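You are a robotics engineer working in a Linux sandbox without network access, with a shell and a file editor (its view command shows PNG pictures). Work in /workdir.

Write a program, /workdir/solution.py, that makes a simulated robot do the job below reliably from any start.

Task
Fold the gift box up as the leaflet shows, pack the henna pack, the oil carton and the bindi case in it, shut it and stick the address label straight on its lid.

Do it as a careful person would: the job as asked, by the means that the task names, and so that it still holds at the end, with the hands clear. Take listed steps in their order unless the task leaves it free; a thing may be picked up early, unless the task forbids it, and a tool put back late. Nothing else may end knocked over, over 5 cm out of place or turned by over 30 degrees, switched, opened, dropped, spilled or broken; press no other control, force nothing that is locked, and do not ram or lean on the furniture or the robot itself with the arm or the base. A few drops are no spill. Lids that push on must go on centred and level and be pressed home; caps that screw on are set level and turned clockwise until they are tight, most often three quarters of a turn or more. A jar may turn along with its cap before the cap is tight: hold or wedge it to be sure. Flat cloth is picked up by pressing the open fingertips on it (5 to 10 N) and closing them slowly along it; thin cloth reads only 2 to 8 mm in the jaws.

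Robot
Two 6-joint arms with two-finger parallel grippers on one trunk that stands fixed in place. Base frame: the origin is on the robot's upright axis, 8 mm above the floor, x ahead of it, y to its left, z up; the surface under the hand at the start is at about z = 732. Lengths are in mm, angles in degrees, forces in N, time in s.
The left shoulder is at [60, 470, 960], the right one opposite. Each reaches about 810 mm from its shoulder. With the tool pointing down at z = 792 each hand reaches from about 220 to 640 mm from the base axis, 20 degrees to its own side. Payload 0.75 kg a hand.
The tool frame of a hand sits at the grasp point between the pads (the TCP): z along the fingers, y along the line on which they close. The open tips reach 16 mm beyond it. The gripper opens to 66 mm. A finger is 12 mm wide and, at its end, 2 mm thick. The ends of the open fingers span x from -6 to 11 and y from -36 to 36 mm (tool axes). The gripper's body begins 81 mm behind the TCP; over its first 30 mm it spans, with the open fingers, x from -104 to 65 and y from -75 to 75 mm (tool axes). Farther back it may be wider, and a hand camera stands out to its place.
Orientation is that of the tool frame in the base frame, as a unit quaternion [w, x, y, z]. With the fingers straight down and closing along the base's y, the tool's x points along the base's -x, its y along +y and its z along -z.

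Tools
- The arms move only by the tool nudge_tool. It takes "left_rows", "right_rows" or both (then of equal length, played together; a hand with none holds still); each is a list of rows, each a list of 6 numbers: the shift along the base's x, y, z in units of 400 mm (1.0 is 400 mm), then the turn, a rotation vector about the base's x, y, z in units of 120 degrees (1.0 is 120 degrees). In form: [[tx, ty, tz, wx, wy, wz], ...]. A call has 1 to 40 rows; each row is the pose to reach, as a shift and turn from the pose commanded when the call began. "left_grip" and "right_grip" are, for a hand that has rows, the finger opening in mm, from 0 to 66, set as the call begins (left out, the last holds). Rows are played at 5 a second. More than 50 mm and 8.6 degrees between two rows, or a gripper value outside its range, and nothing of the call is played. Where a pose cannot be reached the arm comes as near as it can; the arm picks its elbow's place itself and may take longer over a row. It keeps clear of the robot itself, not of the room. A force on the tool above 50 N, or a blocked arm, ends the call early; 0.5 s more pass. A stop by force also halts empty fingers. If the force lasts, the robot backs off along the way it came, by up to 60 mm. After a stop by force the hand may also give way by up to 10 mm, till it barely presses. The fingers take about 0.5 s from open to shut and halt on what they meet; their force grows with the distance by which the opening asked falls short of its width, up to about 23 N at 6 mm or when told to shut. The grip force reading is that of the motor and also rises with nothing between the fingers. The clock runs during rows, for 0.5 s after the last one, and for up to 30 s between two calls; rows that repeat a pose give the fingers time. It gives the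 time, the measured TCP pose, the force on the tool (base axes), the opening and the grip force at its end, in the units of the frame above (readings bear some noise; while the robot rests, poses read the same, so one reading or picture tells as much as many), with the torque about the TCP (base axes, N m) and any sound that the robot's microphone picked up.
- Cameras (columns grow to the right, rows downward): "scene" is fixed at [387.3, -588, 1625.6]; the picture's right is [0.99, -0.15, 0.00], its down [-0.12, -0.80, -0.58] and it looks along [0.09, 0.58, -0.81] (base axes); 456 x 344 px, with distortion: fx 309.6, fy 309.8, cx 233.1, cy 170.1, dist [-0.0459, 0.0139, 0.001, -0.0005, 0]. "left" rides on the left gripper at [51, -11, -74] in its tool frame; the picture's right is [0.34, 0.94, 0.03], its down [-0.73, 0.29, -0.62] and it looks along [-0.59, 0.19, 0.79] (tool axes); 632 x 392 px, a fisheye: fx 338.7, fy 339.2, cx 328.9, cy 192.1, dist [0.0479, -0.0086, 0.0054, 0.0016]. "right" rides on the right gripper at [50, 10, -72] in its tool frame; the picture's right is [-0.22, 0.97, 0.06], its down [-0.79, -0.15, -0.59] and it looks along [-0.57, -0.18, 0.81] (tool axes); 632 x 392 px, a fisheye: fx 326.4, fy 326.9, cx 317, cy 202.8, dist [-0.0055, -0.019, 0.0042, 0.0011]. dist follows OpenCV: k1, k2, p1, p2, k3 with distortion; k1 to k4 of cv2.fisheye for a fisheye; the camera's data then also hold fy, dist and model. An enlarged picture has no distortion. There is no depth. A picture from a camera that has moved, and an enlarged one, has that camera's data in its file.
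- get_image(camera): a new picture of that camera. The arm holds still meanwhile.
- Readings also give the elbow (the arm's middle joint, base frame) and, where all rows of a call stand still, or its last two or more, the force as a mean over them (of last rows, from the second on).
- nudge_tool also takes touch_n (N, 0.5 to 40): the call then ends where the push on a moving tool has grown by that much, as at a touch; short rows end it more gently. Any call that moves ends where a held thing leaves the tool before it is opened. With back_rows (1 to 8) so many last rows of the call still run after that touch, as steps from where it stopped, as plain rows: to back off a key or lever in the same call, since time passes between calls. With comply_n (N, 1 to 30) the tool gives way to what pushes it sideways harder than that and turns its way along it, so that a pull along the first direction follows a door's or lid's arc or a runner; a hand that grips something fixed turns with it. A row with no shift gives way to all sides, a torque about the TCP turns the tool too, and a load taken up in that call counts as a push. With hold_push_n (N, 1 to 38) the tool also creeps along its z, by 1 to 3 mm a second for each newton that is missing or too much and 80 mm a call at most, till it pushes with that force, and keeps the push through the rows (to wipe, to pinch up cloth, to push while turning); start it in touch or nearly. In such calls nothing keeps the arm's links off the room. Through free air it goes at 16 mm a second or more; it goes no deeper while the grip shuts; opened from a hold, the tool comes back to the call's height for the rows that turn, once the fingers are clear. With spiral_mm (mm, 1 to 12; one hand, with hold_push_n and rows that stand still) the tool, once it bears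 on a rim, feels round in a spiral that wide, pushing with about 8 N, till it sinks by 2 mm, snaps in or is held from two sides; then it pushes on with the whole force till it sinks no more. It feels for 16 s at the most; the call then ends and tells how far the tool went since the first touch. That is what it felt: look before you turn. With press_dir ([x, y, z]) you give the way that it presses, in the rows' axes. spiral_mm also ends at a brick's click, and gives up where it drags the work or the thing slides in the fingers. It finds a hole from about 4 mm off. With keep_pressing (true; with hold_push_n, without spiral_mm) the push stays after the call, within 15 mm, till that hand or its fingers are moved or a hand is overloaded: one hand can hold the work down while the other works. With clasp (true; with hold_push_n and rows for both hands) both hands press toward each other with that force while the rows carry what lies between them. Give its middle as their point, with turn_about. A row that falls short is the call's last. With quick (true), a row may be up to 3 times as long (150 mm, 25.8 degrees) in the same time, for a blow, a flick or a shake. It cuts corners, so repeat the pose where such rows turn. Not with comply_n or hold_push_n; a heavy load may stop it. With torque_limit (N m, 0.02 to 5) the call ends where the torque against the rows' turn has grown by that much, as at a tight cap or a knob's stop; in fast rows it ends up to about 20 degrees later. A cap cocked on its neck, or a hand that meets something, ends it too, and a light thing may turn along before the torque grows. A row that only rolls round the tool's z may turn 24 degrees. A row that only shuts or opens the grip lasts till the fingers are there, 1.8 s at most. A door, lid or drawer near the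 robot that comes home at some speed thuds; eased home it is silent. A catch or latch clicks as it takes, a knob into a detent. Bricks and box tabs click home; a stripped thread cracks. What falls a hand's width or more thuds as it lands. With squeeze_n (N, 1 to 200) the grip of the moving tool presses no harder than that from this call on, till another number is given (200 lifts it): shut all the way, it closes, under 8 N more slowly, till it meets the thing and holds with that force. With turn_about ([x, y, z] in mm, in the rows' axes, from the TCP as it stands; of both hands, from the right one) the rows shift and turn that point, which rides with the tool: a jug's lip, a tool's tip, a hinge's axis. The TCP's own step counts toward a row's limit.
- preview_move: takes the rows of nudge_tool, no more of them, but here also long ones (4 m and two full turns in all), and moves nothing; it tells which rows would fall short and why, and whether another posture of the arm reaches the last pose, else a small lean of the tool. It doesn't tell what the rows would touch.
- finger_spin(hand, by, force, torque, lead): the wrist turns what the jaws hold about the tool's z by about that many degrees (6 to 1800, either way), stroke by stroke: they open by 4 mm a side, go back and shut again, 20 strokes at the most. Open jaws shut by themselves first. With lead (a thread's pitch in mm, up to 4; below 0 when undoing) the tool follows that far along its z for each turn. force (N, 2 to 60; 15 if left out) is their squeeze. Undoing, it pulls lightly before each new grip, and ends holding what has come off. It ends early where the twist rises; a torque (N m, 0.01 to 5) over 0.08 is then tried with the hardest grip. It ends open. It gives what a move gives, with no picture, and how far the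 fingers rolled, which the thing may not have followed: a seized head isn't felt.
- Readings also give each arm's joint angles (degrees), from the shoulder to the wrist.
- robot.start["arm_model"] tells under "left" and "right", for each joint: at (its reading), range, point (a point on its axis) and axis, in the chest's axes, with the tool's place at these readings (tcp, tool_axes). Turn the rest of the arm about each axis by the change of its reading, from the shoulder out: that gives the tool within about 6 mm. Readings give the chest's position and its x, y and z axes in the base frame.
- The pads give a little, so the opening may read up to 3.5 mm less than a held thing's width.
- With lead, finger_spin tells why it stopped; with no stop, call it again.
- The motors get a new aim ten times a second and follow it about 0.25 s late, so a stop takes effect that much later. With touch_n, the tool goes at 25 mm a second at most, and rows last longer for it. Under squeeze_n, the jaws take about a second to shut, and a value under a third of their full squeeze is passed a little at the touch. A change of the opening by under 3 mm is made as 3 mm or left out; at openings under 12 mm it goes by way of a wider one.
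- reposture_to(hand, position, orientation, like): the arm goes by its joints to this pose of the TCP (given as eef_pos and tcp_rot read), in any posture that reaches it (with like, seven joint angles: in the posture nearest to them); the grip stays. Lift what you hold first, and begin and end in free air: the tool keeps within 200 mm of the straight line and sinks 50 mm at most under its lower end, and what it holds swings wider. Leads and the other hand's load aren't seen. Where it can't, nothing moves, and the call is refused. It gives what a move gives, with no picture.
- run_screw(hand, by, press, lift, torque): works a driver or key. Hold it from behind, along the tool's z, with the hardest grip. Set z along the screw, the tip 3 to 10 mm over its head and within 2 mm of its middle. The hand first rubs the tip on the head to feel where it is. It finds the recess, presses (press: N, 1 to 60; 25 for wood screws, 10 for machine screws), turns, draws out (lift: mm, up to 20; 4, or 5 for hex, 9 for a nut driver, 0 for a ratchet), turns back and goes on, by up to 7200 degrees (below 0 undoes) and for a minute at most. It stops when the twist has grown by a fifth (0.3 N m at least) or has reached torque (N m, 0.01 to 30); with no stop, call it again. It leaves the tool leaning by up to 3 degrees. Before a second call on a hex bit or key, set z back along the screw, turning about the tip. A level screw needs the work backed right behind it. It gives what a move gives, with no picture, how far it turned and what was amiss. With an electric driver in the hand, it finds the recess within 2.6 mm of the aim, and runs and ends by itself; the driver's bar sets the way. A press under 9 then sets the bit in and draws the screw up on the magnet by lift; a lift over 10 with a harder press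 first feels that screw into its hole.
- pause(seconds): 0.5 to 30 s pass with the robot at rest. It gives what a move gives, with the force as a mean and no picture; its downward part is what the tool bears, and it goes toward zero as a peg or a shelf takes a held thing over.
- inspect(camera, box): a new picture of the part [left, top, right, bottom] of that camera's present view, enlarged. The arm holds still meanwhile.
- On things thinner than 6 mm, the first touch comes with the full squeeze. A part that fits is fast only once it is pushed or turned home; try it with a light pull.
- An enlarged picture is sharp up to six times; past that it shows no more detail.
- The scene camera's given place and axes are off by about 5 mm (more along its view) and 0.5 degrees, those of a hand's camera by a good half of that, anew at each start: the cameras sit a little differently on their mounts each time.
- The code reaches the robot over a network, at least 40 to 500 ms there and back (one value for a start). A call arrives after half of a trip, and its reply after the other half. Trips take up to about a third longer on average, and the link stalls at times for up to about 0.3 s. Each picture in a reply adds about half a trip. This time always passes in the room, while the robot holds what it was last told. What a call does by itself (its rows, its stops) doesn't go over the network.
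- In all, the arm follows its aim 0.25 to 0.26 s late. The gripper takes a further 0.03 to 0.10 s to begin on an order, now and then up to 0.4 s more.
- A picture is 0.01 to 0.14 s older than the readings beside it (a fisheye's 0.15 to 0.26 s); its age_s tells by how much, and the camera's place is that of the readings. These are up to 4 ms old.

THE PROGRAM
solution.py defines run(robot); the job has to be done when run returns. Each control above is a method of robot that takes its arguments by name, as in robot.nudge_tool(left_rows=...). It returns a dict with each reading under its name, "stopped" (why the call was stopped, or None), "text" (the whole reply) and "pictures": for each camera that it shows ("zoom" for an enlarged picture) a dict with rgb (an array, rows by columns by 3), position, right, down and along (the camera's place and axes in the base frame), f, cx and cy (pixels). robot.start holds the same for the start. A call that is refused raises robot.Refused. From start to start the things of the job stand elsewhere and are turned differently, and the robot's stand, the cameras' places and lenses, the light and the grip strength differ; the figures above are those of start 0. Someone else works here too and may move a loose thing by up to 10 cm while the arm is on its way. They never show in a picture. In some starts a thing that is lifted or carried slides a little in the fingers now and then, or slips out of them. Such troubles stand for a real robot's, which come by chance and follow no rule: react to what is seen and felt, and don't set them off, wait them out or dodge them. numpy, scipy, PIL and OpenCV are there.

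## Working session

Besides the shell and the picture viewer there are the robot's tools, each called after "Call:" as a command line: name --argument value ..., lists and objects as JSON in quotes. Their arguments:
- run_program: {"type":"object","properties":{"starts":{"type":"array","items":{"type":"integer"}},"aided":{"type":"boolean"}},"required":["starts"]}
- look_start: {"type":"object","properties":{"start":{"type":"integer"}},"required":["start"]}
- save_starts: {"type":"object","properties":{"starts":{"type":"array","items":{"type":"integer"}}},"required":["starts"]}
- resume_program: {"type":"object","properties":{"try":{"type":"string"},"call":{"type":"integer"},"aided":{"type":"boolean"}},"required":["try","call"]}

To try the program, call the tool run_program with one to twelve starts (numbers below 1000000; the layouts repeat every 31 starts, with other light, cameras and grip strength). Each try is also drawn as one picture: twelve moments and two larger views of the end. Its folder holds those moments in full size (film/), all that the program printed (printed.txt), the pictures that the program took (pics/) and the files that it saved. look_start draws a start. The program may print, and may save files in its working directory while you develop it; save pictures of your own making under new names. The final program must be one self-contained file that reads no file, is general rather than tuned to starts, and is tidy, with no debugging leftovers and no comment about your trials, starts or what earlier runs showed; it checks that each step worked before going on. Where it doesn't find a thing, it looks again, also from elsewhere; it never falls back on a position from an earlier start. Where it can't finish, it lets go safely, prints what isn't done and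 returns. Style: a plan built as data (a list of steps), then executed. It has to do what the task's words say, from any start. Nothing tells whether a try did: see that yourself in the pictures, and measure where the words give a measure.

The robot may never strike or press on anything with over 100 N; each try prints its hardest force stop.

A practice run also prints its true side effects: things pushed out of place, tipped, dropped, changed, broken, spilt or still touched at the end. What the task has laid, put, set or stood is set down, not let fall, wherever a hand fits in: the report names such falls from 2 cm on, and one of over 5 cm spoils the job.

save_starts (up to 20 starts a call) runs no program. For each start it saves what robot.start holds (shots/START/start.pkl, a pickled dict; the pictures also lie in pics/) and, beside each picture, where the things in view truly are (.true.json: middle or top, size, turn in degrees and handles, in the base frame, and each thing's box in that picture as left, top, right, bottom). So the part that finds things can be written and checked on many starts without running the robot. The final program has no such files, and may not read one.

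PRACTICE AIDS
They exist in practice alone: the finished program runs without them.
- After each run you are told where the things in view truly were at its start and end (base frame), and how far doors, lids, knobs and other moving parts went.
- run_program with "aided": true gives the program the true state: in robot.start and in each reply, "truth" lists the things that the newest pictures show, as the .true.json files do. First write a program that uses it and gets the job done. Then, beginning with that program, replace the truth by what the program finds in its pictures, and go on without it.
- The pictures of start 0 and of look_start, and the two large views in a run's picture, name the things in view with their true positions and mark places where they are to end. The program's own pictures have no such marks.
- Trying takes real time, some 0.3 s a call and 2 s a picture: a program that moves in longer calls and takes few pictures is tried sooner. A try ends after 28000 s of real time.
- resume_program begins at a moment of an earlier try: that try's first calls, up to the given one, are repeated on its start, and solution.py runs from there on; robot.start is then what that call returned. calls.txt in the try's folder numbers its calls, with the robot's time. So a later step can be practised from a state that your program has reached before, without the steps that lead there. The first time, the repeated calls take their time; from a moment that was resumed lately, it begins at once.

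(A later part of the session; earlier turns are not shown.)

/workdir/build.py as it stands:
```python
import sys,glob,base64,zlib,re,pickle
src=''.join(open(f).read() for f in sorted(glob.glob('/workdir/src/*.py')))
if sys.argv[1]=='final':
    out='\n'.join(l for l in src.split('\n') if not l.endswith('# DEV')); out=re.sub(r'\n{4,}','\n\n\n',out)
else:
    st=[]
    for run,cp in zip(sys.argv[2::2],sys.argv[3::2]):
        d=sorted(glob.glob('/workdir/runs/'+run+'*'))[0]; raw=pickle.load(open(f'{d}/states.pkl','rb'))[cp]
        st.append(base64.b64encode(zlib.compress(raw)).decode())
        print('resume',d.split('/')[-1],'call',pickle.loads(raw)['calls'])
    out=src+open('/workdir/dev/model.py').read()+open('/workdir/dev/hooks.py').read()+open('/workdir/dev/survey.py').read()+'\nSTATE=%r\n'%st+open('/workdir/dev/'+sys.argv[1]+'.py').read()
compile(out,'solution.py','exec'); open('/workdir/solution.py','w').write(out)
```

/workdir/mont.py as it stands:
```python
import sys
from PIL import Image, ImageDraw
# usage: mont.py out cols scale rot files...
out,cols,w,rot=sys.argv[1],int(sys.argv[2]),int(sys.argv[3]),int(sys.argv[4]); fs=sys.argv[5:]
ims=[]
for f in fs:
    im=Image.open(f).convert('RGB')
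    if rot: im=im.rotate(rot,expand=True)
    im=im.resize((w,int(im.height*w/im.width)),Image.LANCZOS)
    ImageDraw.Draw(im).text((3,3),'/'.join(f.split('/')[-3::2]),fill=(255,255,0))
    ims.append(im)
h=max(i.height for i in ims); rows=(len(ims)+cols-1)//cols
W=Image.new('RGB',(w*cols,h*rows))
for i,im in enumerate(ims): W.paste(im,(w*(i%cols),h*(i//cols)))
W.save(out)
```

View /workdir/pics/m.png

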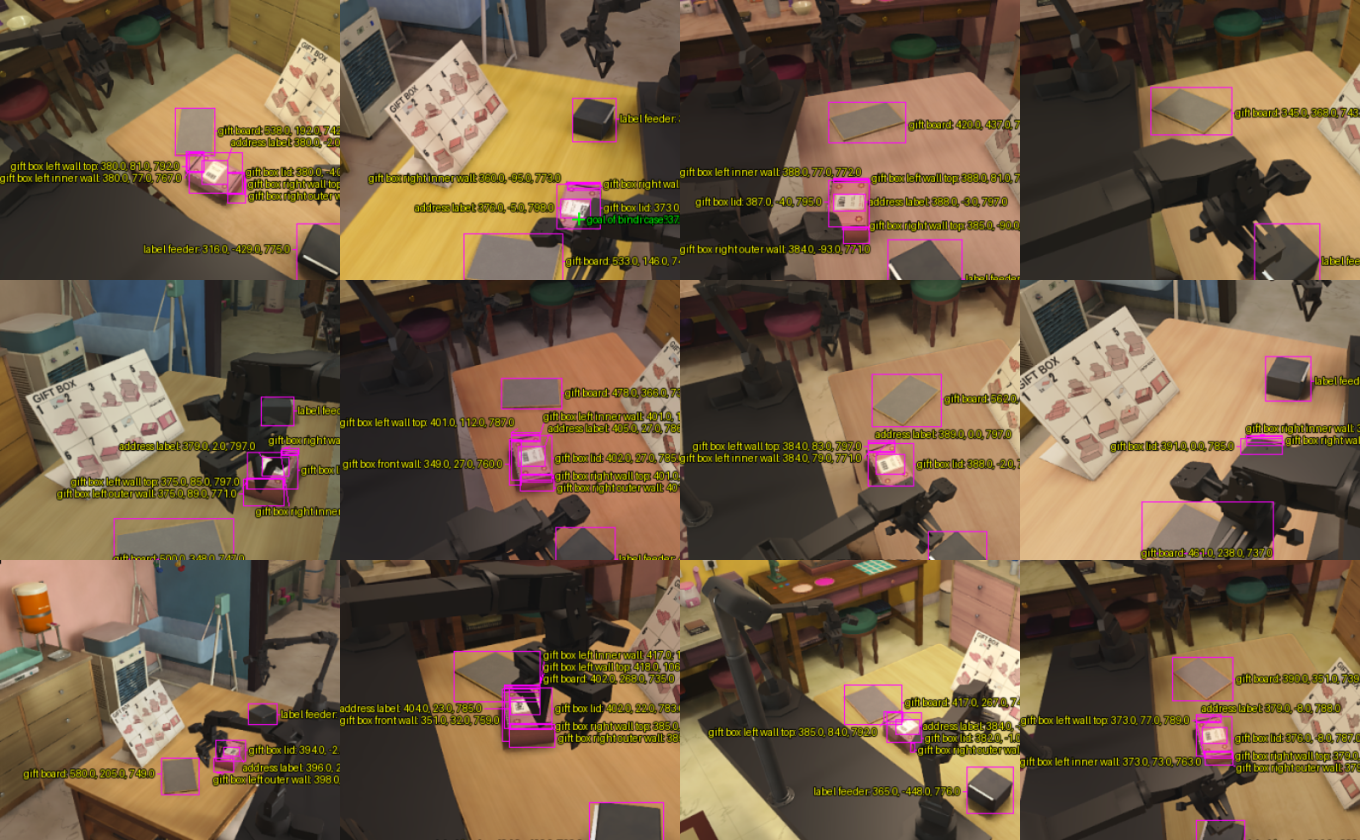

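Call:
run_program --starts '[20,21,22,23,24,25,26,27,28,29,30]'

```text
start 20: the program ran to its end; ended at 1237 s after 562 calls; force stops 0; side effects: bindi case was let fall 5 cm into its place; picture: runs/100_start20/film.png
truly, at the start (base frame, mm): gift box middle [283.0, -69.0, 744.0], turned -95.0 degrees; henna pack middle [511.0, 348.0, 759.0], turned -165.0 degrees; gift box inside top [287.0, -70.0, 745.0], turned -95.0 degrees; oil carton middle [526.0, 270.0, 761.0], turned -113.0 degrees; bindi case middle [558.0, 212.0, 759.0], turned 26.0 degrees; address label middle [262.0, -412.0, 817.0], turned -79.0 degrees; gift box right back ear middle [349.0, -183.0, 744.0], turned to 0.0 degrees (shut 90.0, open 0.0); gift box right lid wing middle [429.0, -179.0, 744.0], turned to 0.0 degrees (shut 90.0, open 0.0); gift box back wall middle [361.0, -77.0, 744.0], turned to -0.0 degrees (shut 90.0, open 0.0); gift box lid middle [437.0, -83.0, 744.0], turned to -0.0 degrees (shut 90.0, open 0.0); gift box left inner wall middle [299.0, 104.0, 744.0], turned to -0.0 degrees (shut 90.0, open 0.0); gift box right outer wall middle [272.0, -184.0, 744.0], turned to -0.0 degrees (shut 90.0, open 0.0); gift box right wall top middle [270.0, -214.0, 744.0], turned to -0.0 degrees (shut 90.0, open 0.0); gift box left wall top middle [296.0, 75.0, 744.0], turned to -0.0 degrees (shut 90.0, open 0.0); gift box right inner wall middle [267.0, -243.0, 744.0], turned to -0.0 degrees (shut 90.0, open 0.0); gift box tuck flap middle [509.0, -90.0, 744.0], turned to -0.0 degrees (shut 90.0, open 0.0)
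truly, at the end (base frame, mm): gift box middle [383.0, -3.0, 744.0], turned -89.0 degrees; henna pack middle [415.0, -2.0, 754.0], turned 93.0 degrees; gift box inside top [387.0, -3.0, 745.0], turned -89.0 degrees; oil carton middle [381.0, -37.0, 756.0], turned -90.0 degrees; bindi case middle [591.0, 220.0, 759.0], turned 28.0 degrees; address label middle [262.0, -412.0, 817.0], turned -79.0 degrees; gift board middle [553.0, 271.0, 746.0], turned 7.0 degrees; gift box left lid wing middle [436.0, 94.0, 847.0], turned to -7.8 degrees (shut 90.0, open 0.0); gift box right lid wing middle [436.0, -98.0, 847.0], turned to -0.1 degrees (shut 90.0, open 0.0); gift box right wall top middle [384.0, -88.0, 797.0], turned to 86.1 degrees (shut 90.0, open 0.0); gift box left back ear middle [411.0, 82.0, 769.0], turned to 89.4 degrees (shut 90.0, open 0.0); gift box right outer wall middle [385.0, -92.0, 770.0], turned to 89.5 degrees (shut 90.0, open 0.0); gift box left wall top middle [382.0, 82.0, 796.0], turned to 94.6 degrees (shut 90.0, open 0.0); gift box right inner wall middle [384.0, -85.0, 771.0], turned to 93.1 degrees (shut 90.0, open 0.0); gift box left outer wall middle [382.0, 85.0, 770.0], turned to 89.5 degrees (shut 90.0, open 0.0); gift box left inner wall middle [382.0, 78.0, 770.0], turned to 84.6 degrees (shut 90.0, open 0.0)
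truly, parts that move: gift box right back ear turns from 90 (shut) to 0 (open) degrees: 0 at the start, -1.1 to 154.8 on the way, 89.4 at the end; gift box right lid wing turns from 90 (shut) to 0 (open) degrees: 0 at the start, -0.1 to 0 on the way, -0.1 at the end; gift box back wall turns from 90 (shut) to 0 (open) degrees: -0 at the start, -0 to 108.3 on the way, 89.1 at the end; gift box lid turns from 90 (shut) to 0 (open) degrees: -0 at the start, -2.3 to 15.6 on the way, 1.8 at the end; gift box left inner wall turns from 90 (shut) to 0 (open) degrees: -0 at the start, -0 to 103.5 on the way, 84.6 at the end; gift box right outer wall turns from 90 (shut) to 0 (open) degrees: -0 at the start, -0 to 91.6 on the way, 89.5 at the end; gift box right wall top turns from 90 (shut) to 0 (open) degrees: -0 at the start, -0.2 to 97.7 on the way, 86.1 at the end; gift box left wall top turns from 90 (shut) to 0 (open) degrees: -0 at the start, -0.7 to 99.2 on the way, 94.6 at the end
Trouble at 'pack the bindi case': the fingers missed the bindi case.
Trouble at 'pack the bindi case': the bindi case slipped out of the fingers.
Trouble at 'pack the bindi case': the fingers missed the bindi case.
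Could not pack the bindi case: a pose was out of reach. Not done: pack the bindi case; make room to shut the lid; bend the lid's wings; crease the lid's wings; bend the tuck flap; shut the lid; peel the label off its feeder; stick the label on the lid.

start 21: the program ran to its end; ended at 1417 s after 651 calls; force stops 0; side effects: none; picture: runs/100_start21/film.png
truly, at the start (base frame, mm): gift box middle [277.0, -88.0, 736.0], turned -84.0 degrees; henna pack middle [551.0, 151.0, 751.0], turned -156.0 degrees; gift box inside top [281.0, -88.0, 737.0], turned -84.0 degrees; oil carton middle [528.0, 231.0, 754.0], turned 140.0 degrees; bindi case middle [493.0, 317.0, 751.0], turned 6.0 degrees; address label middle [264.0, -469.0, 810.0], turned -81.0 degrees; gift box left inner wall middle [258.0, 85.0, 736.0], turned to -0.0 degrees (shut 90.0, open 0.0); gift box left back ear middle [342.0, 27.0, 736.0], turned to 0.0 degrees (shut 90.0, open 0.0); gift box left wall top middle [261.0, 56.0, 736.0], turned to -0.0 degrees (shut 90.0, open 0.0); gift box left outer wall middle [265.0, 26.0, 736.0], turned to -0.0 degrees (shut 90.0, open 0.0); gift box back wall middle [355.0, -80.0, 736.0], turned to -0.0 degrees (shut 90.0, open 0.0); gift box left lid wing middle [421.0, 25.0, 736.0], turned to 0.0 degrees (shut 90.0, open 0.0); gift box right back ear middle [366.0, -186.0, 736.0], turned to 0.0 degrees (shut 90.0, open 0.0); gift box right outer wall middle [290.0, -203.0, 736.0], turned to -0.0 degrees (shut 90.0, open 0.0); gift box lid middle [431.0, -71.0, 736.0], turned to -0.0 degrees (shut 90.0, open 0.0); gift box right lid wing middle [442.0, -166.0, 736.0], turned to 0.0 degrees (shut 90.0, open 0.0)
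truly, at the end (base frame, mm): address label middle [391.0, 2.0, 789.0], turned -91.0 degrees; label feeder middle [307.0, -462.0, 772.0], turned -81.0 degrees; gift board middle [524.0, 221.0, 739.0], turned -164.0 degrees; gift box right wall top middle [390.0, -85.0, 789.0], turned to 88.9 degrees (shut 90.0, open 0.0); gift box left wall top middle [390.0, 85.0, 789.0], turned to 82.5 degrees (shut 90.0, open 0.0); gift box right outer wall middle [390.0, -89.0, 763.0], turned to 89.5 degrees (shut 90.0, open 0.0); gift box left outer wall middle [390.0, 89.0, 763.0], turned to 89.5 degrees (shut 90.0, open 0.0); gift box right inner wall middle [390.0, -81.0, 763.0], turned to 90.3 degrees (shut 90.0, open 0.0); gift box right lid wing middle [391.0, -77.0, 767.0], turned to 88.8 degrees (shut 90.0, open 0.0); gift box left inner wall middle [390.0, 81.0, 764.0], turned to 96.6 degrees (shut 90.0, open 0.0); gift box lid middle [390.0, 0.0, 787.0], turned to 91.5 degrees (shut 90.0, open 0.0)
truly, parts that move: gift box left inner wall turns from 90 (shut) to 0 (open) degrees: -0 at the start, -0 to 109.8 on the way, 96.6 at the end; gift box left back ear turns from 90 (shut) to 0 (open) degrees: 0 at the start, -5.8 to 149.8 on the way, 89.5 at the end; gift box left wall top turns from 90 (shut) to 0 (open) degrees: -0 at the start, -0.5 to 98.6 on the way, 82.5 at the end; gift box left outer wall turns from 90 (shut) to 0 (open) degrees: -0 at the start, -0.1 to 90.5 on the way, 89.5 at the end; gift box back wall turns from 90 (shut) to 0 (open) degrees: -0 at the start, -0 to 111.2 on the way, 91.2 at the end; gift box left lid wing turns from 90 (shut) to 0 (open) degrees: 0 at the start, -22.8 to 149 on the way, 88.8 at the end; gift box right back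 ear turns from 90 (shut) to 0 (open) degrees: 0 at the start, -1.1 to 150.1 on the way, 89.4 at the end; gift box right outer wall turns from 90 (shut) to 0 (open) degrees: -0 at the start, -0 to 91.4 on the way, 89.5 at the end
The box is folded, packed, shut and labelled.

start 22: the program ran to its end; ended at 1454 s after 650 calls; force stops 0; side effects: none; picture: runs/100_start22/film.png
truly, at the start (base frame, mm): gift box middle [338.0, -18.0, 745.0], turned -87.0 degrees; henna pack middle [448.0, 392.0, 761.0], turned -153.0 degrees; gift box inside top [342.0, -17.0, 747.0], turned -87.0 degrees; oil carton middle [503.0, 326.0, 763.0], turned 128.0 degrees; bindi case middle [537.0, 249.0, 761.0], turned -19.0 degrees; address label middle [366.0, -395.0, 819.0], turned -92.0 degrees; gift box front wall middle [261.0, -21.0, 745.0], turned to 0.0 degrees (shut 90.0, open 0.0); gift box right front ear middle [267.0, -128.0, 745.0], turned to -0.0 degrees (shut 90.0, open 0.0); gift box right outer wall middle [344.0, -132.0, 745.0], turned to -0.0 degrees (shut 90.0, open 0.0); gift box right wall top middle [345.0, -162.0, 745.0], turned to -0.0 degrees (shut 90.0, open 0.0); gift box left front ear middle [256.0, 86.0, 745.0], turned to -0.0 degrees (shut 90.0, open 0.0); gift box back wall middle [416.0, -14.0, 745.0], turned to -0.0 degrees (shut 90.0, open 0.0); gift box left outer wall middle [333.0, 97.0, 745.0], turned to -0.0 degrees (shut 90.0, open 0.0); gift box right back ear middle [420.0, -121.0, 745.0], turned to 0.0 degrees (shut 90.0, open 0.0); gift box right inner wall middle [346.0, -191.0, 745.0], turned to -0.0 degrees (shut 90.0, open 0.0); gift box left wall top middle [331.0, 127.0, 745.0], turned to -0.0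 degrees (shut 90.0, open 0.0)
truly, at the end (base frame, mm): address label middle [391.0, -4.0, 798.0], turned -87.0 degrees; label feeder middle [409.0, -396.0, 781.0], turned -92.0 degrees; gift board middle [493.0, 324.0, 748.0], turned 21.0 degrees; gift box right wall top middle [394.0, -85.0, 798.0], turned to 91.7 degrees (shut 90.0, open 0.0); gift box left wall top middle [386.0, 85.0, 798.0], turned to 94.9 degrees (shut 90.0, open 0.0); gift box right outer wall middle [395.0, -88.0, 772.0], turned to 89.5 degrees (shut 90.0, open 0.0); gift box right inner wall middle [394.0, -81.0, 772.0], turned to 87.6 degrees (shut 90.0, open 0.0); gift box right lid wing middle [395.0, -77.0, 777.0], turned to 88.8 degrees (shut 90.0, open 0.0); gift box left outer wall middle [386.0, 88.0, 772.0], turned to 89.5 degrees (shut 90.0, open 0.0); gift box left inner wall middle [386.0, 81.0, 772.0], turned to 84.3 degrees (shut 90.0, open 0.0); gift box lid middle [391.0, 0.0, 796.0], turned to 91.5 degrees (shut 90.0, open 0.0); gift box front wall middle [338.0, -3.0, 772.0], turned to 89.3 degrees (shut 90.0, open 0.0); gift box tuck flap middle [341.0, -2.0, 771.0], turned to 88.0 degrees (shut 90.0, open 0.0)
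truly, parts that move: gift box front wall turns from 90 (shut) to 0 (open) degrees: 0 at the start, 0 to 135.7 on the way, 89.3 at the end; gift box right front ear turns from 90 (shut) to 0 (open) degrees: -0 at the start, -2.6 to 159 on the way, 89.4 at the end; gift box right outer wall turns from 90 (shut) to 0 (open) degrees: -0 at the start, -0.2 to 91.6 on the way, 89.5 at the end; gift box right wall top turns from 90 (shut) to 0 (open) degrees: -0 at the start, -0 to 99.3 on the way, 91.7 at the end; gift box left front ear turns from 90 (shut) to 0 (open) degrees: -0 at the start, -2.6 to 155.5 on the way, 89.4 at the end; gift box back wall turns from 90 (shut) to 0 (open) degrees: -0 at the start, -0 to 108.4 on the way, 91.1 at the end; gift box left outer wall turns from 90 (shut) to 0 (open) degrees: -0 at the start, -0.1 to 90.5 on the way, 89.5 at the end; gift box right back ear turns from 90 (shut) to 0 (open) degrees: 0 at the start, -1.1 to 151.9 on the way, 89.4 at the end
The box is folded, packed, shut and labelled.

start 23: the program ran to its end; ended at 1760 s after 724 calls; force stops 0; side effects: none; picture: runs/100_start23/film.png
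truly, at the start (base frame, mm): gift box middle [299.0, 25.0, 747.0], turned -91.0 degrees; henna pack middle [538.0, 309.0, 761.0], turned 143.0 degrees; gift box inside top [303.0, 25.0, 748.0], turned -91.0 degrees; oil carton middle [456.0, 299.0, 764.0], turned 128.0 degrees; bindi case middle [379.0, 245.0, 762.0], turned -65.0 degrees; address label middle [371.0, -414.0, 820.0], turned -90.0 degrees; gift box left inner wall middle [300.0, 199.0, 747.0], turned to -0.0 degrees (shut 90.0, open 0.0); gift box left wall top middle [300.0, 170.0, 747.0], turned to -0.0 degrees (shut 90.0, open 0.0); gift box left back ear middle [376.0, 131.0, 747.0], turned to 0.0 degrees (shut 90.0, open 0.0); gift box left outer wall middle [300.0, 140.0, 747.0], turned to -0.0 degrees (shut 90.0, open 0.0); gift box right outer wall middle [298.0, -90.0, 747.0], turned to -0.0 degrees (shut 90.0, open 0.0); gift board middle [465.0, 277.0, 749.0], turned -72.0 degrees; gift box right front ear middle [221.0, -82.0, 747.0], turned to -0.0 degrees (shut 90.0, open 0.0); gift box right wall top middle [297.0, -120.0, 747.0], turned to -0.0 degrees (shut 90.0, open 0.0); gift box front wall middle [221.0, 25.0, 747.0], turned to 0.0 degrees (shut 90.0, open 0.0); gift box left lid wing middle [455.0, 119.0, 747.0], turned to 0.0 degrees (shut 90.0, open 0.0)
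truly, at the end (base frame, mm): address label middle [379.0, -3.0, 799.0], turned -92.0 degrees; label feeder middle [415.0, -414.0, 783.0], turned -90.0 degrees; gift board middle [465.0, 277.0, 749.0], turned -72.0 degrees; gift box right wall top middle [376.0, -87.0, 800.0], turned to 83.4 degrees (shut 90.0, open 0.0); gift box left wall top middle [381.0, 83.0, 800.0], turned to 86.6 degrees (shut 90.0, open 0.0); gift box right outer wall middle [376.0, -91.0, 773.0], turned to 89.5 degrees (shut 90.0, open 0.0); gift box left outer wall middle [381.0, 86.0, 773.0], turned to 89.5 degrees (shut 90.0, open 0.0); gift box right inner wall middle [377.0, -83.0, 775.0], turned to 95.8 degrees (shut 90.0, open 0.0); gift box right lid wing middle [377.0, -79.0, 778.0], turned to 88.8 degrees (shut 90.0, open 0.0); gift box left inner wall middle [381.0, 79.0, 774.0], turned to 92.6 degrees (shut 90.0, open 0.0); gift box lid middle [379.0, -2.0, 797.0], turned to 91.5 degrees (shut 90.0, open 0.0)
truly, parts that move: gift box left inner wall turns from 90 (shut) to 0 (open) degrees: -0 at the start, -0 to 111.1 on the way, 92.6 at the end; gift box left wall top turns from 90 (shut) to 0 (open) degrees: -0 at the start, -0.5 to 98.5 on the way, 86.6 at the end; gift box left back ear turns from 90 (shut) to 0 (open) degrees: 0 at the start, -5.8 to 149.1 on the way, 89.4 at the end; gift box left outer wall turns from 90 (shut) to 0 (open) degrees: -0 at the start, -0.1 to 90.5 on the way, 89.5 at the end; gift box right outer wall turns from 90 (shut) to 0 (open) degrees: -0 at the start, -0 to 91.4 on the way, 89.5 at the end; gift box right front ear turns from 90 (shut) to 0 (open) degrees: -0 at the start, -5.2 to 159.7 on the way, 89.4 at the end; gift box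 right wall top turns from 90 (shut) to 0 (open) degrees: -0 at the start, -0 to 97.9 on the way, 83.4 at the end; gift box front wall turns from 90 (shut) to 0 (open) degrees: 0 at the start, 0 to 137.1 on the way, 89.3 at the end
Trouble at 'pack the oil carton': the oil carton slipped out of the fingers.
The box is folded, packed, shut and labelled.

start 24: the program ran to its end; ended at 1683 s after 741 calls; force stops 0; side effects: none; picture: runs/100_start24/film.png
truly, at the start (base frame, mm): gift box middle [281.0, 26.0, 737.0], turned -84.0 degrees; henna pack middle [400.0, 220.0, 753.0], turned -1.0 degrees; gift box inside top [285.0, 26.0, 739.0], turned -84.0 degrees; oil carton middle [406.0, 306.0, 755.0], turned -24.0 degrees; bindi case middle [411.0, 381.0, 752.0], turned -44.0 degrees; address label middle [242.0, -374.0, 811.0], turned -79.0 degrees; gift box left back ear middle [347.0, 140.0, 737.0], turned to 0.0 degrees (shut 90.0, open 0.0); gift box left inner wall middle [264.0, 199.0, 737.0], turned to -0.0 degrees (shut 90.0, open 0.0); gift box left wall top middle [267.0, 170.0, 737.0], turned to -0.0 degrees (shut 90.0, open 0.0); gift board middle [404.0, 321.0, 740.0], turned -175.0 degrees; gift box left lid wing middle [426.0, 137.0, 737.0], turned to 0.0 degrees (shut 90.0, open 0.0); gift box left outer wall middle [270.0, 141.0, 737.0], turned to -0.0 degrees (shut 90.0, open 0.0); gift box right back ear middle [367.0, -73.0, 737.0], turned to 0.0 degrees (shut 90.0, open 0.0); gift box back wall middle [359.0, 34.0, 737.0], turned to -0.0 degrees (shut 90.0, open 0.0); gift box right outer wall middle [292.0, -88.0, 737.0], turned to -0.0 degrees (shut 90.0, open 0.0); gift box right lid wing middle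 [444.0, -55.0, 737.0], turned to 0.0 degrees (shut 90.0, open 0.0)
truly, at the end (base frame, mm): address label middle [378.0, 1.0, 790.0], turned -90.0 degrees; label feeder middle [286.0, -366.0, 773.0], turned -79.0 degrees; gift board middle [404.0, 323.0, 740.0], turned -176.0 degrees; gift box right wall top middle [378.0, -84.0, 791.0], turned to 84.9 degrees (shut 90.0, open 0.0); gift box left wall top middle [374.0, 87.0, 790.0], turned to 94.8 degrees (shut 90.0, open 0.0); gift box right outer wall middle [378.0, -87.0, 764.0], turned to 89.5 degrees (shut 90.0, open 0.0); gift box left outer wall middle [374.0, 90.0, 764.0], turned to 89.5 degrees (shut 90.0, open 0.0); gift box right inner wall middle [378.0, -80.0, 765.0], turned to 94.3 degrees (shut 90.0, open 0.0); gift box right lid wing middle [379.0, -76.0, 769.0], turned to 88.8 degrees (shut 90.0, open 0.0); gift box left inner wall middle [374.0, 83.0, 764.0], turned to 84.4 degrees (shut 90.0, open 0.0); gift box lid middle [377.0, 2.0, 788.0], turned to 91.5 degrees (shut 90.0, open 0.0)
truly, parts that move: gift box left back ear turns from 90 (shut) to 0 (open) degrees: 0 at the start, -5.8 to 150.9 on the way, 89.4 at the end; gift box left inner wall turns from 90 (shut) to 0 (open) degrees: -0 at the start, -0.2 to 110.1 on the way, 84.4 at the end; gift box left wall top turns from 90 (shut) to 0 (open) degrees: -0 at the start, -0.6 to 98.8 on the way, 94.8 at the end; gift box left lid wing turns from 90 (shut) to 0 (open) degrees: 0 at the start, -20.5 to 146.9 on the way, 88.8 at the end; gift box left outer wall turns from 90 (shut) to 0 (open) degrees: -0 at the start, -0.5 to 90.5 on the way, 89.5 at the end; gift box right back ear turns from 90 (shut) to 0 (open) degrees: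 0 at the start, -1.1 to 154.8 on the way, 89.4 at the end; gift box back wall turns from 90 (shut) to 0 (open) degrees: -0 at the start, -0 to 109.5 on the way, 91.2 at the end; gift box right outer wall turns from 90 (shut) to 0 (open) degrees: -0 at the start, -0.3 to 90.9 on the way, 89.5 at the end
The box is folded, packed, shut and labelled.

start 25: the program ran to its end; ended at 169 s after 112 calls; force stops 0; side effects: none; picture: runs/100_start25/film.png
truly, at the start (base frame, mm): gift box middle [395.0, 28.0, 737.0], turned -70.0 degrees; henna pack middle [385.0, 317.0, 752.0], turned 1.0 degrees; gift box inside top [399.0, 29.0, 739.0], turned -70.0 degrees; oil carton middle [388.0, 394.0, 754.0], turned 112.0 degrees; bindi case middle [410.0, 483.0, 751.0], turned -5.0 degrees; address label middle [478.0, -308.0, 811.0], turned -66.0 degrees; gift box front wall middle [322.0, 1.0, 737.0], turned to 0.0 degrees (shut 90.0, open 0.0); gift board middle [397.0, 401.0, 739.0], turned 169.0 degrees; gift box left front ear middle [286.0, 102.0, 737.0], turned to -0.0 degrees (shut 90.0, open 0.0); gift box right front ear middle [360.0, -99.0, 737.0], turned to -0.0 degrees (shut 90.0, open 0.0); gift box left outer wall middle [355.0, 136.0, 737.0], turned to -0.0 degrees (shut 90.0, open 0.0); gift box left wall top middle [345.0, 164.0, 737.0], turned to -0.0 degrees (shut 90.0, open 0.0); gift box right outer wall middle [435.0, -80.0, 737.0], turned to -0.0 degrees (shut 90.0, open 0.0); gift box left inner wall middle [335.0, 191.0, 737.0], turned to -0.0 degrees (shut 90.0, open 0.0); gift box back wall middle [468.0, 55.0, 737.0], turned to -0.0 degrees (shut 90.0, open 0.0); gift box right wall top middle [445.0, -108.0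, 737.0], turned to -0.0 degrees (shut 90.0, open 0.0)
truly, at the end (base frame, mm): gift box middle [395.0, 28.0, 737.0], turned -70.0 degrees; henna pack middle [385.0, 317.0, 752.0], turned 1.0 degrees; gift box inside top [399.0, 29.0, 739.0], turned -70.0 degrees; oil carton middle [388.0, 394.0, 754.0], turned 112.0 degrees; bindi case middle [410.0, 483.0, 751.0], turned -5.0 degrees; address label middle [478.0, -308.0, 811.0], turned -66.0 degrees; label feeder middle [518.0, -290.0, 773.0], turned -66.0 degrees; gift box right inner wall middle [455.0, -135.0, 737.0], turned to -0.0 degrees (shut 90.0, open 0.0); gift box right wall top middle [445.0, -108.0, 737.0], turned to -0.0 degrees (shut 90.0, open 0.0); gift box right outer wall middle [435.0, -80.0, 737.0], turned to -0.0 degrees (shut 90.0, open 0.0); gift box right front ear middle [360.0, -99.0, 737.0], turned to -0.0 degrees (shut 90.0, open 0.0); gift box right back ear middle [504.0, -46.0, 737.0], turned to 0.0 degrees (shut 90.0, open 0.0); gift box right lid wing middle [574.0, -9.0, 737.0], turned to 0.0 degrees (shut 90.0, open 0.0); gift board middle [397.0, 401.0, 739.0], turned 169.0 degrees; gift box front wall middle [322.0, 1.0, 737.0], turned to 0.0 degrees (shut 90.0, open 0.0); gift box back wall middle [468.0, 55.0, 737.0], turned to -0.0 degrees (shut 90.0, open 0.0)
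truly, parts that move: gift box front wall turns from 90 (shut) to 0 (open) degrees: 0 at the start, 0 to 0 on the way, 0 at the end; gift box left front ear turns from 90 (shut) to 0 (open) degrees: -0 at the start, -0 to -0 on the way, -0 at the end; gift box right front ear turns from 90 (shut) to 0 (open) degrees: -0 at the start, -0 to -0 on the way, -0 at the end; gift box left outer wall turns from 90 (shut) to 0 (open) degrees: -0 at the start, -0 to -0 on the way, -0 at the end; gift box left wall top turns from 90 (shut) to 0 (open) degrees: -0 at the start, -0 to -0 on the way, -0 at the end; gift box right outer wall turns from 90 (shut) to 0 (open) degrees: -0 at the start, -0 to -0 on the way, -0 at the end; gift box left inner wall turns from 90 (shut) to 0 (open) degrees: -0 at the start, -0 to -0 on the way, -0 at the end; gift box back wall turns from 90 (shut) to 0 (open) degrees: -0 at the start, -0 to -0 on the way, -0 at the end
Trouble at 'make room to fold': a pose was out of reach.
Trouble at 'make room to fold': a pose was out of reach.
Trouble at 'make room to fold': a pose was out of reach.
Trouble at 'make room to fold': a pose was out of reach.
Trouble at 'make room to fold': a pose was out of reach.
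Trouble at 'make room to fold': a pose was out of reach.
Trouble at 'make room to fold': a pose was out of reach.
Trouble at 'make room to fold': a pose was out of reach.
Could not make room to fold: its check failed. Not done: make room to fold; raise the front wall; crease the front wall; raise the back wall; crease the back wall; fold in the left ears; fold in the right ears; square the front and back walls; raise the right side wall; roll in the right side wall; make room to fold the left side wall; raise the left side wall; roll in the left side wall; press the side walls home; make room to pack; pack the henna pack; pack the oil carton; pack the bindi case; make room to shut the lid; bend the lid's wings; crease the lid's wings; bend the tuck flap; shut the lid; peel the label off its feeder; stick the label on the lid.

start 26: the program ran to its end; ended at 1667 s after 718 calls; force stops 1, the hardest at 50 N; side effects: none; picture: runs/100_start26/film.png
truly, at the start (base frame, mm): gift box middle [333.0, -7.0, 744.0], turned -83.0 degrees; henna pack middle [343.0, 313.0, 759.0], turned -70.0 degrees; gift box inside top [337.0, -6.0, 745.0], turned -83.0 degrees; oil carton middle [418.0, 336.0, 763.0], turned -152.0 degrees; bindi case middle [521.0, 361.0, 759.0], turned -138.0 degrees; address label middle [377.0, -329.0, 818.0], turned -110.0 degrees; gift box front wall middle [256.0, -17.0, 744.0], turned to 0.0 degrees (shut 90.0, open 0.0); gift board middle [433.0, 339.0, 747.0], turned 103.0 degrees; gift box right front ear middle [271.0, -123.0, 744.0], turned to -0.0 degrees (shut 90.0, open 0.0); gift box right outer wall middle [348.0, -121.0, 744.0], turned to -0.0 degrees (shut 90.0, open 0.0); gift box right wall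 top middle [351.0, -150.0, 744.0], turned to -0.0 degrees (shut 90.0, open 0.0); gift box back wall middle [410.0, 3.0, 744.0], turned to -0.0 degrees (shut 90.0, open 0.0); gift box left front ear middle [243.0, 90.0, 744.0], turned to -0.0 degrees (shut 90.0, open 0.0); gift box left outer wall middle [318.0, 107.0, 744.0], turned to -0.0 degrees (shut 90.0, open 0.0); gift box right back ear middle [422.0, -103.0, 744.0], turned to 0.0 degrees (shut 90.0, open 0.0); gift box right inner wall middle [355.0, -179.0, 744.0], turned to -0.0 degrees (shut 90.0, open 0.0)
truly, at the end (base frame, mm): address label middle [381.0, -4.0, 796.0], turned -91.0 degrees; label feeder middle [418.0, -344.0, 780.0], turned -110.0 degrees; gift board middle [433.0, 339.0, 747.0], turned 103.0 degrees; gift box right wall top middle [379.0, -88.0, 797.0], turned to 83.6 degrees (shut 90.0, open 0.0); gift box left wall top middle [383.0, 82.0, 797.0], turned to 91.3 degrees (shut 90.0, open 0.0); gift box right outer wall middle [379.0, -92.0, 771.0], turned to 89.5 degrees (shut 90.0, open 0.0); gift box right inner wall middle [379.0, -85.0, 772.0], turned to 95.6 degrees (shut 90.0, open 0.0); gift box right lid wing middle [380.0, -81.0, 776.0], turned to 88.8 degrees (shut 90.0, open 0.0); gift box left outer wall middle [383.0, 85.0, 771.0], turned to 89.5 degrees (shut 90.0, open 0.0); gift box left inner wall middle [383.0, 78.0, 771.0], turned to 87.9 degrees (shut 90.0, open 0.0); gift box lid middle [382.0, -3.0, 795.0], turned to 91.5 degrees (shut 90.0, open 0.0)
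truly, parts that move: gift box front wall turns from 90 (shut) to 0 (open) degrees: 0 at the start, 0 to 138.4 on the way, 89.3 at the end; gift box right front ear turns from 90 (shut) to 0 (open) degrees: -0 at the start, -7.9 to 160.4 on the way, 89.4 at the end; gift box right outer wall turns from 90 (shut) to 0 (open) degrees: -0 at the start, -0.2 to 91.4 on the way, 89.5 at the end; gift box right wall top turns from 90 (shut) to 0 (open) degrees: -0 at the start, -0.5 to 98.4 on the way, 83.6 at the end; gift box back wall turns from 90 (shut) to 0 (open) degrees: -0 at the start, -0 to 110.7 on the way, 91.2 at the end; gift box left front ear turns from 90 (shut) to 0 (open) degrees: -0 at the start, -7.9 to 155.6 on the way, 89.4 at the end; gift box left outer wall turns from 90 (shut) to 0 (open) degrees: -0 at the start, -0 to 90.5 on the way, 89.5 at the end; gift box right back ear turns from 90 (shut) to 0 (open) degrees: 0 at the start, -6 to 150.9 on the way, 89.4 at the end
Trouble at 'raise the front wall': a hand ran into something.
The box is folded, packed, shut and labelled.

start 27: the program ran to its end; ended at 1683 s after 720 calls; force stops 0; side effects: none; picture: runs/100_start27/film.png
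truly, at the start (base frame, mm): gift box middle [228.0, -45.0, 740.0], turned -94.0 degrees; henna pack middle [382.0, 217.0, 755.0], turned 88.0 degrees; gift box inside top [232.0, -46.0, 741.0], turned -94.0 degrees; oil carton middle [445.0, 244.0, 757.0], turned 173.0 degrees; bindi case middle [539.0, 259.0, 754.0], turned 95.0 degrees; address label middle [233.0, -447.0, 814.0], turned -121.0 degrees; gift board middle [460.0, 229.0, 742.0], turned 105.0 degrees; gift box left inner wall middle [239.0, 128.0, 740.0], turned to -0.0 degrees (shut 90.0, open 0.0); gift box left back ear middle [311.0, 57.0, 740.0], turned to 0.0 degrees (shut 90.0, open 0.0); gift box left lid wing middle [389.0, 40.0, 740.0], turned to 0.0 degrees (shut 90.0, open 0.0); gift box left wall top middle [237.0, 99.0, 740.0], turned to -0.0 degrees (shut 90.0, open 0.0); gift box back wall middle [306.0, -50.0, 740.0], turned to -0.0 degrees (shut 90.0, open 0.0); gift box right back ear middle [298.0, -157.0, 740.0], turned to 0.0 degrees (shut 90.0, open 0.0); gift box left outer wall middle [235.0, 69.0, 740.0], turned to -0.0 degrees (shut 90.0, open 0.0); gift box right outer wall middle [221.0, -160.0, 740.0], turned to -0.0 degrees (shut 90.0, open 0.0); gift box right wall top middle [219.0, -190.0, 740.0], turned to -0.0 degrees (shut 90.0, open 0.0)
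truly, at the end (base frame, mm): address label middle [233.0, -447.0, 814.0], turned -121.0 degrees; label feeder middle [271.0, -470.0, 776.0], turned -121.0 degrees; gift board middle [460.0, 229.0, 742.0], turned 105.0 degrees; gift box left wall top middle [410.0, 85.0, 793.0], turned to 84.3 degrees (shut 90.0, open 0.0); gift box left outer wall middle [410.0, 88.0, 767.0], turned to 89.5 degrees (shut 90.0, open 0.0); gift box left inner wall middle [409.0, 81.0, 768.0], turned to 94.9 degrees (shut 90.0, open 0.0); gift box right wall top middle [397.0, -85.0, 793.0], turned to 92.9 degrees (shut 90.0, open 0.0); gift box left lid wing middle [410.0, 77.0, 772.0], turned to 88.8 degrees (shut 90.0, open 0.0); gift box right outer wall middle [396.0, -89.0, 767.0], turned to 89.5 degrees (shut 90.0, open 0.0); gift box right lid wing middle [398.0, -78.0, 772.0], turned to 88.8 degrees (shut 90.0, open 0.0); gift box right inner wall middle [397.0, -82.0, 767.0], turned to 86.4 degrees (shut 90.0, open 0.0); gift box lid middle [404.0, 0.0, 791.0], turned to 91.4 degrees (shut 90.0, open 0.0)
truly, parts that move: gift box left inner wall turns from 90 (shut) to 0 (open) degrees: -0 at the start, -0 to 111.3 on the way, 94.9 at the end; gift box left back ear turns from 90 (shut) to 0 (open) degrees: 0 at the start, -3.6 to 154 on the way, 89.4 at the end; gift box left lid wing turns from 90 (shut) to 0 (open) degrees: 0 at the start, -14.8 to 144.2 on the way, 88.8 at the end; gift box left wall top turns from 90 (shut) to 0 (open) degrees: -0 at the start, -0.6 to 99.5 on the way, 84.3 at the end; gift box back wall turns from 90 (shut) to 0 (open) degrees: -0 at the start, -0 to 106.5 on the way, 91.1 at the end; gift box right back ear turns from 90 (shut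) to 0 (open) degrees: 0 at the start, -1.1 to 154.3 on the way, 89.4 at the end; gift box left outer wall turns from 90 (shut) to 0 (open) degrees: -0 at the start, -0.6 to 90.5 on the way, 89.5 at the end; gift box right outer wall turns from 90 (shut) to 0 (open) degrees: -0 at the start, -0 to 91.5 on the way, 89.5 at the end
Trouble at 'peel the label off its feeder': a pose was out of reach.
Could not peel the label off its feeder: its check failed. Not done: peel the label off its feeder; stick the label on the lid.

start 28: the program ran to its end; ended at 1492 s after 665 calls; force stops 0; side effects: none; picture: runs/100_start28/film.png
truly, at the start (base frame, mm): gift box middle [379.0, -63.0, 735.0], turned -45.0 degrees; henna pack middle [534.0, 266.0, 751.0], turned 18.0 degrees; gift box inside top [382.0, -60.0, 737.0], turned -45.0 degrees; oil carton middle [508.0, 361.0, 753.0], turned -66.0 degrees; bindi case middle [540.0, 429.0, 750.0], turned -88.0 degrees; address label middle [424.0, -343.0, 809.0], turned -92.0 degrees; gift box left front ear middle [249.0, -40.0, 735.0], turned to -0.0 degrees (shut 90.0, open 0.0); gift box front wall middle [324.0, -117.0, 735.0], turned to 0.0 degrees (shut 90.0, open 0.0); gift box left outer wall middle [298.0, 19.0, 735.0], turned to -0.0 degrees (shut 90.0, open 0.0); gift box left wall top middle [277.0, 40.0, 735.0], turned to -0.0 degrees (shut 90.0, open 0.0); gift box left inner wall middle [257.0, 61.0, 735.0], turned to -0.0 degrees (shut 90.0, open 0.0); gift box left back ear middle [358.0, 67.0, 735.0], turned to 0.0 degrees (shut 90.0, open 0.0); gift box left lid wing middle [422.0, 115.0, 735.0], turned to 0.0 degrees (shut 90.0, open 0.0); gift box back wall middle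 [435.0, -8.0, 735.0], turned to -0.0 degrees (shut 90.0, open 0.0); gift box right front ear middle [400.0, -193.0, 735.0], turned to -0.0 degrees (shut 90.0, open 0.0); gift box right outer wall middle [460.0, -144.0, 735.0], turned to -0.0 degrees (shut 90.0, open 0.0)
truly, at the end (base frame, mm): address label middle [388.0, -1.0, 788.0], turned -87.0 degrees; label feeder middle [468.0, -344.0, 771.0], turned -92.0 degrees; gift board middle [526.0, 349.0, 738.0], turned 178.0 degrees; gift box right wall top middle [394.0, -86.0, 789.0], turned to 84.7 degrees (shut 90.0, open 0.0); gift box left wall top middle [385.0, 85.0, 788.0], turned to 94.8 degrees (shut 90.0, open 0.0); gift box right outer wall middle [394.0, -89.0, 762.0], turned to 89.5 degrees (shut 90.0, open 0.0); gift box left outer wall middle [385.0, 88.0, 762.0], turned to 89.5 degrees (shut 90.0, open 0.0); gift box right inner wall middle [394.0, -82.0, 763.0], turned to 94.5 degrees (shut 90.0, open 0.0); gift box right lid wing middle [394.0, -78.0, 767.0], turned to 88.8 degrees (shut 90.0, open 0.0); gift box left inner wall middle [385.0, 81.0, 762.0], turned to 84.4 degrees (shut 90.0, open 0.0); gift box lid middle [390.0, 0.0, 786.0], turned to 91.5 degrees (shut 90.0, open 0.0)
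truly, parts that move: gift box left front ear turns from 90 (shut) to 0 (open) degrees: -0 at the start, -5.8 to 154 on the way, 89.4 at the end; gift box front wall turns from 90 (shut) to 0 (open) degrees: 0 at the start, 0 to 137.4 on the way, 89.3 at the end; gift box left outer wall turns from 90 (shut) to 0 (open) degrees: -0 at the start, -0 to 90.5 on the way, 89.5 at the end; gift box left wall top turns from 90 (shut) to 0 (open) degrees: -0 at the start, -0 to 99.4 on the way, 94.8 at the end; gift box left inner wall turns from 90 (shut) to 0 (open) degrees: -0 at the start, -0 to 108.9 on the way, 84.4 at the end; gift box left back ear turns from 90 (shut) to 0 (open) degrees: 0 at the start, -1.1 to 154.9 on the way, 89.4 at the end; gift box left lid wing turns from 90 (shut) to 0 (open) degrees: 0 at the start, -1.6 to 150.5 on the way, 88.8 at the end; gift box back wall turns from 90 (shut) to 0 (open) degrees: -0 at the start, -0 to 109.8 on the way, 91.2 at the end
The box is folded, packed, shut and labelled.

start 29: the program ran to its end; ended at 416 s after 172 calls; force stops 0; side effects: none; picture: runs/100_start29/film.png
truly, at the start (base frame, mm): gift box middle [298.0, 33.0, 742.0], turned -35.0 degrees; henna pack middle [384.0, 481.0, 757.0], turned 138.0 degrees; gift box inside top [300.0, 37.0, 743.0], turned -35.0 degrees; oil carton middle [340.0, 431.0, 759.0], turned 17.0 degrees; bindi case middle [290.0, 383.0, 756.0], turned -24.0 degrees; address label middle [407.0, -298.0, 815.0], turned -51.0 degrees; gift box front wall middle [253.0, -30.0, 742.0], turned to 0.0 degrees (shut 90.0, open 0.0); gift box back wall middle [343.0, 97.0, 742.0], turned to -0.0 degrees (shut 90.0, open 0.0); gift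 box left outer wall middle [204.0, 100.0, 742.0], turned to -0.0 degrees (shut 90.0, open 0.0); gift box right outer wall middle [392.0, -33.0, 742.0], turned to -0.0 degrees (shut 90.0, open 0.0); gift box left front ear middle [166.0, 33.0, 742.0], turned to -0.0 degrees (shut 90.0, open 0.0); gift box right front ear middle [341.0, -91.0, 742.0], turned to -0.0 degrees (shut 90.0, open 0.0); gift box left back ear middle [255.0, 158.0, 742.0], turned to 0.0 degrees (shut 90.0, open 0.0); gift box left wall top middle [180.0, 117.0, 742.0], turned to -0.0 degrees (shut 90.0, open 0.0); gift box right back ear middle [430.0, 34.0, 742.0], turned to 0.0 degrees (shut 90.0, open 0.0); gift box right wall top middle [416.0, -51.0, 742.0], turned to -0.0 degrees (shut 90.0, open 0.0)
truly, at the end (base frame, mm): gift box middle [298.0, 33.0, 742.0], turned -35.0 degrees; henna pack middle [384.0, 481.0, 757.0], turned 138.0 degrees; gift box inside top [300.0, 37.0, 743.0], turned -35.0 degrees; oil carton middle [340.0, 431.0, 759.0], turned 17.0 degrees; bindi case middle [290.0, 383.0, 756.0], turned -24.0 degrees; address label middle [407.0, -298.0, 815.0], turned -51.0 degrees; gift box left outer wall middle [204.0, 100.0, 742.0], turned to -0.0 degrees (shut 90.0, open 0.0); gift box left wall top middle [180.0, 117.0, 742.0], turned to -0.0 degrees (shut 90.0, open 0.0); gift box left inner wall middle [156.0, 134.0, 742.0], turned to -0.0 degrees (shut 90.0, open 0.0); gift box left back ear middle [255.0, 158.0, 742.0], turned to 0.0 degrees (shut 90.0, open 0.0); gift box left front ear middle [166.0, 33.0, 742.0], turned to -0.0 degrees (shut 90.0, open 0.0); gift box left lid wing middle [310.0, 215.0, 742.0], turned to 0.0 degrees (shut 90.0, open 0.0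); gift box back wall middle [343.0, 97.0, 742.0], turned to -0.0 degrees (shut 90.0, open 0.0); gift box front wall middle [253.0, -30.0, 742.0], turned to 0.0 degrees (shut 90.0, open 0.0); gift box lid middle [388.0, 159.0, 742.0], turned to -0.0 degrees (shut 90.0, open 0.0); gift box right wall top middle [416.0, -51.0, 742.0], turned to -0.0 degrees (shut 90.0, open 0.0)
truly, parts that move: gift box front wall turns from 90 (shut) to 0 (open) degrees: 0 at the start, 0 to 0 on the way, 0 at the end; gift box back wall turns from 90 (shut) to 0 (open) degrees: -0 at the start, -0 to -0 on the way, -0 at the end; gift box left outer wall turns from 90 (shut) to 0 (open) degrees: -0 at the start, -0 to -0 on the way, -0 at the end; gift box right outer wall turns from 90 (shut) to 0 (open) degrees: -0 at the start, -0 to -0 on the way, -0 at the end; gift box left front ear turns from 90 (shut) to 0 (open) degrees: -0 at the start, -0 to -0 on the way, -0 at the end; gift box right front ear turns from 90 (shut) to 0 (open) degrees: -0 at the start, -0 to -0 on the way, -0 at the end; gift box left back ear turns from 90 (shut) to 0 (open) degrees: 0 at the start, 0 to 0 on the way, 0 at the end; gift box left wall top turns from 90 (shut) to 0 (open) degrees: -0 at the start, -0 to -0 on the way, -0 at the end
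Trouble at 'make room to fold': a pose was out of reach.
Trouble at 'make room to fold': a pose was out of reach.
Trouble at 'make room to fold': a pose was out of reach.
Trouble at 'make room to fold': a pose was out of reach.
Trouble at 'make room to fold': a pose was out of reach.
Trouble at 'make room to fold': a pose was out of reach.
Trouble at 'make room to fold': a pose was out of reach.
Trouble at 'make room to fold': a pose was out of reach.
Could not make room to fold: its check failed. Not done: make room to fold; raise the front wall; crease the front wall; raise the back wall; crease the back wall; fold in the left ears; fold in the right ears; square the front and back walls; raise the right side wall; roll in the right side wall; make room to fold the left side wall; raise the left side wall; roll in the left side wall; press the side walls home; make room to pack; pack the henna pack; pack the oil carton; pack the bindi case; make room to shut the lid; bend the lid's wings; crease the lid's wings; bend the tuck flap; shut the lid; peel the label off its feeder; stick the label on the lid.

start 30: the program ran to its end; ended at 1553 s after 689 calls; force stops 2, the hardest at 50 N; side effects: none; picture: runs/100_start30/film.png
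truly, at the start (base frame, mm): gift box middle [366.0, -70.0, 751.0], turned -100.0 degrees; henna pack middle [472.0, 287.0, 766.0], turned 14.0 degrees; gift box inside top [370.0, -71.0, 752.0], turned -100.0 degrees; oil carton middle [442.0, 353.0, 768.0], turned -123.0 degrees; bindi case middle [399.0, 449.0, 766.0], turned -83.0 degrees; address label middle [446.0, -357.0, 824.0], turned -70.0 degrees; gift box front wall middle [290.0, -57.0, 751.0], turned to 0.0 degrees (shut 90.0, open 0.0); gift box right front ear middle [273.0, -163.0, 751.0], turned to -0.0 degrees (shut 90.0, open 0.0); gift box left front ear middle [309.0, 49.0, 751.0], turned to -0.0 degrees (shut 90.0, open 0.0); gift box right outer wall middle [347.0, -183.0, 751.0], turned to -0.0 degrees (shut 90.0, open 0.0); gift box left outer wall middle [386.0, 43.0, 751.0], turned to -0.0 degrees (shut 90.0, open 0.0); gift box left inner wall middle [396.0, 101.0, 751.0], turned to -0.0 degrees (shut 90.0, open 0.0); gift box back wall middle [443.0, -83.0, 751.0], turned to -0.0 degrees (shut 90.0, open 0.0); gift box right wall top middle [342.0, -213.0, 751.0], turned to -0.0 degrees (shut 90.0, open 0.0); gift box left wall top middle [391.0, 73.0, 751.0], turned to -0.0 degrees (shut 90.0, open 0.0); gift box right inner wall middle [337.0, -241.0, 751.0], turned to -0.0 degrees (shut 90.0, open 0.0)
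truly, at the end (base frame, mm): address label middle [382.0, 4.0, 803.0], turned -92.0 degrees; gift board middle [422.0, 370.0, 753.0], turned -162.0 degrees; label feeder middle [487.0, -342.0, 787.0], turned -70.0 degrees; gift box left wall top middle [387.0, 86.0, 804.0], turned to 91.5 degrees (shut 90.0, open 0.0); gift box right wall top middle [379.0, -84.0, 803.0], turned to 94.9 degrees (shut 90.0, open 0.0); gift box left outer wall middle [387.0, 90.0, 777.0], turned to 89.5 degrees (shut 90.0, open 0.0); gift box right outer wall middle [379.0, -87.0, 777.0], turned to 89.5 degrees (shut 90.0, open 0.0); gift box left inner wall middle [387.0, 83.0, 778.0], turned to 87.7 degrees (shut 90.0, open 0.0); gift box right inner wall middle [379.0, -80.0, 777.0], turned to 84.3 degrees (shut 90.0, open 0.0); gift box right lid wing middle [380.0, -76.0, 782.0], turned to 88.8 degrees (shut 90.0, open 0.0); gift box lid middle [384.0, 1.0, 801.0], turned to 91.5 degrees (shut 90.0, open 0.0); gift box front wall middle [331.0, 4.0, 777.0], turned to 89.3 degrees (shut 90.0, open 0.0); gift box tuck flap middle [334.0, 4.0, 776.0], turned to 88.0 degrees (shut 90.0, open 0.0)
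truly, parts that move: gift box front wall turns from 90 (shut) to 0 (open) degrees: 0 at the start, 0 to 134.7 on the way, 89.3 at the end; gift box right front ear turns from 90 (shut) to 0 (open) degrees: -0 at the start, -1 to 155.6 on the way, 89.4 at the end; gift box left front ear turns from 90 (shut) to 0 (open) degrees: -0 at the start, -1 to 162.6 on the way, 89.4 at the end; gift box right outer wall turns from 90 (shut) to 0 (open) degrees: -0 at the start, -0 to 91.6 on the way, 89.5 at the end; gift box left outer wall turns from 90 (shut) to 0 (open) degrees: -0 at the start, -0.1 to 90.5 on the way, 89.5 at the end; gift box left inner wall turns from 90 (shut) to 0 (open) degrees: -0 at the start, -0 to 110.6 on the way, 87.7 at the end; gift box back wall turns from 90 (shut) to 0 (open) degrees: -0 at the start, -0 to 109.1 on the way, 91.2 at the end; gift box right wall top turns from 90 (shut) to 0 (open) degrees: -0 at the start, -0 to 98.2 on the way, 94.9 at the end
Trouble at 'raise the front wall': a hand ran into something.
Trouble at 'raise the front wall': a hand ran into something.
The box is folded, packed, shut and labelled.
```

```bash
cd /workdir && cp solution.py dev/solution_100.py; ls runs/100_start20/pics/*.png | xargs -n1 basename | tail -50 | tr '\n' ' ' | sed 's/.png//g; s/_left/L/g; s/_right/R/g'; echo; grep -v "nudge_tool$\|get_image$\|pause$" runs/100_start2[0579]/calls.txt | head; python3 build.py full
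```

```text
410R 424L 425R 427R 431R 434L 437L 440L 443L 446L 449L 456R 466L 467R 469R 472R 475L 479L 482L 485L 488L 491L 497R 508L 509R 511R 514R 517L 520L 523L 526L 530L 533L 547L 548R 550R 553R 556L 560L 563L 578L 579R 581R 584R 587L 591L 594L 597L 600L 603L 
runs/100_start27/calls.txt:630 1508.1 s preview_move
runs/100_start27/calls.txt:631 1508.5 s preview_move
runs/100_start27/calls.txt:632 1508.8 s preview_move
runs/100_start27/calls.txt:633 1509.1 s preview_move
runs/100_start27/calls.txt:634 1509.4 s preview_move
runs/100_start27/calls.txt:663 1568.3 s preview_move
runs/100_start27/calls.txt:664 1568.7 s preview_move
runs/100_start27/calls.txt:665 1569.0 s preview_move
runs/100_start27/calls.txt:666 1569.3 s preview_move
runs/100_start27/calls.txt:667 1569.7 s preview_move
```

```bash
cd /workdir && A=runs/100_start20/pics; python3 mont.py pics/m.png 3 420 0 $A/488_left.png $A/491_left.png $A/526_left.png $A/533_left.png $A/563_left.png $A/603_left.png
```

```text
(no output)
```

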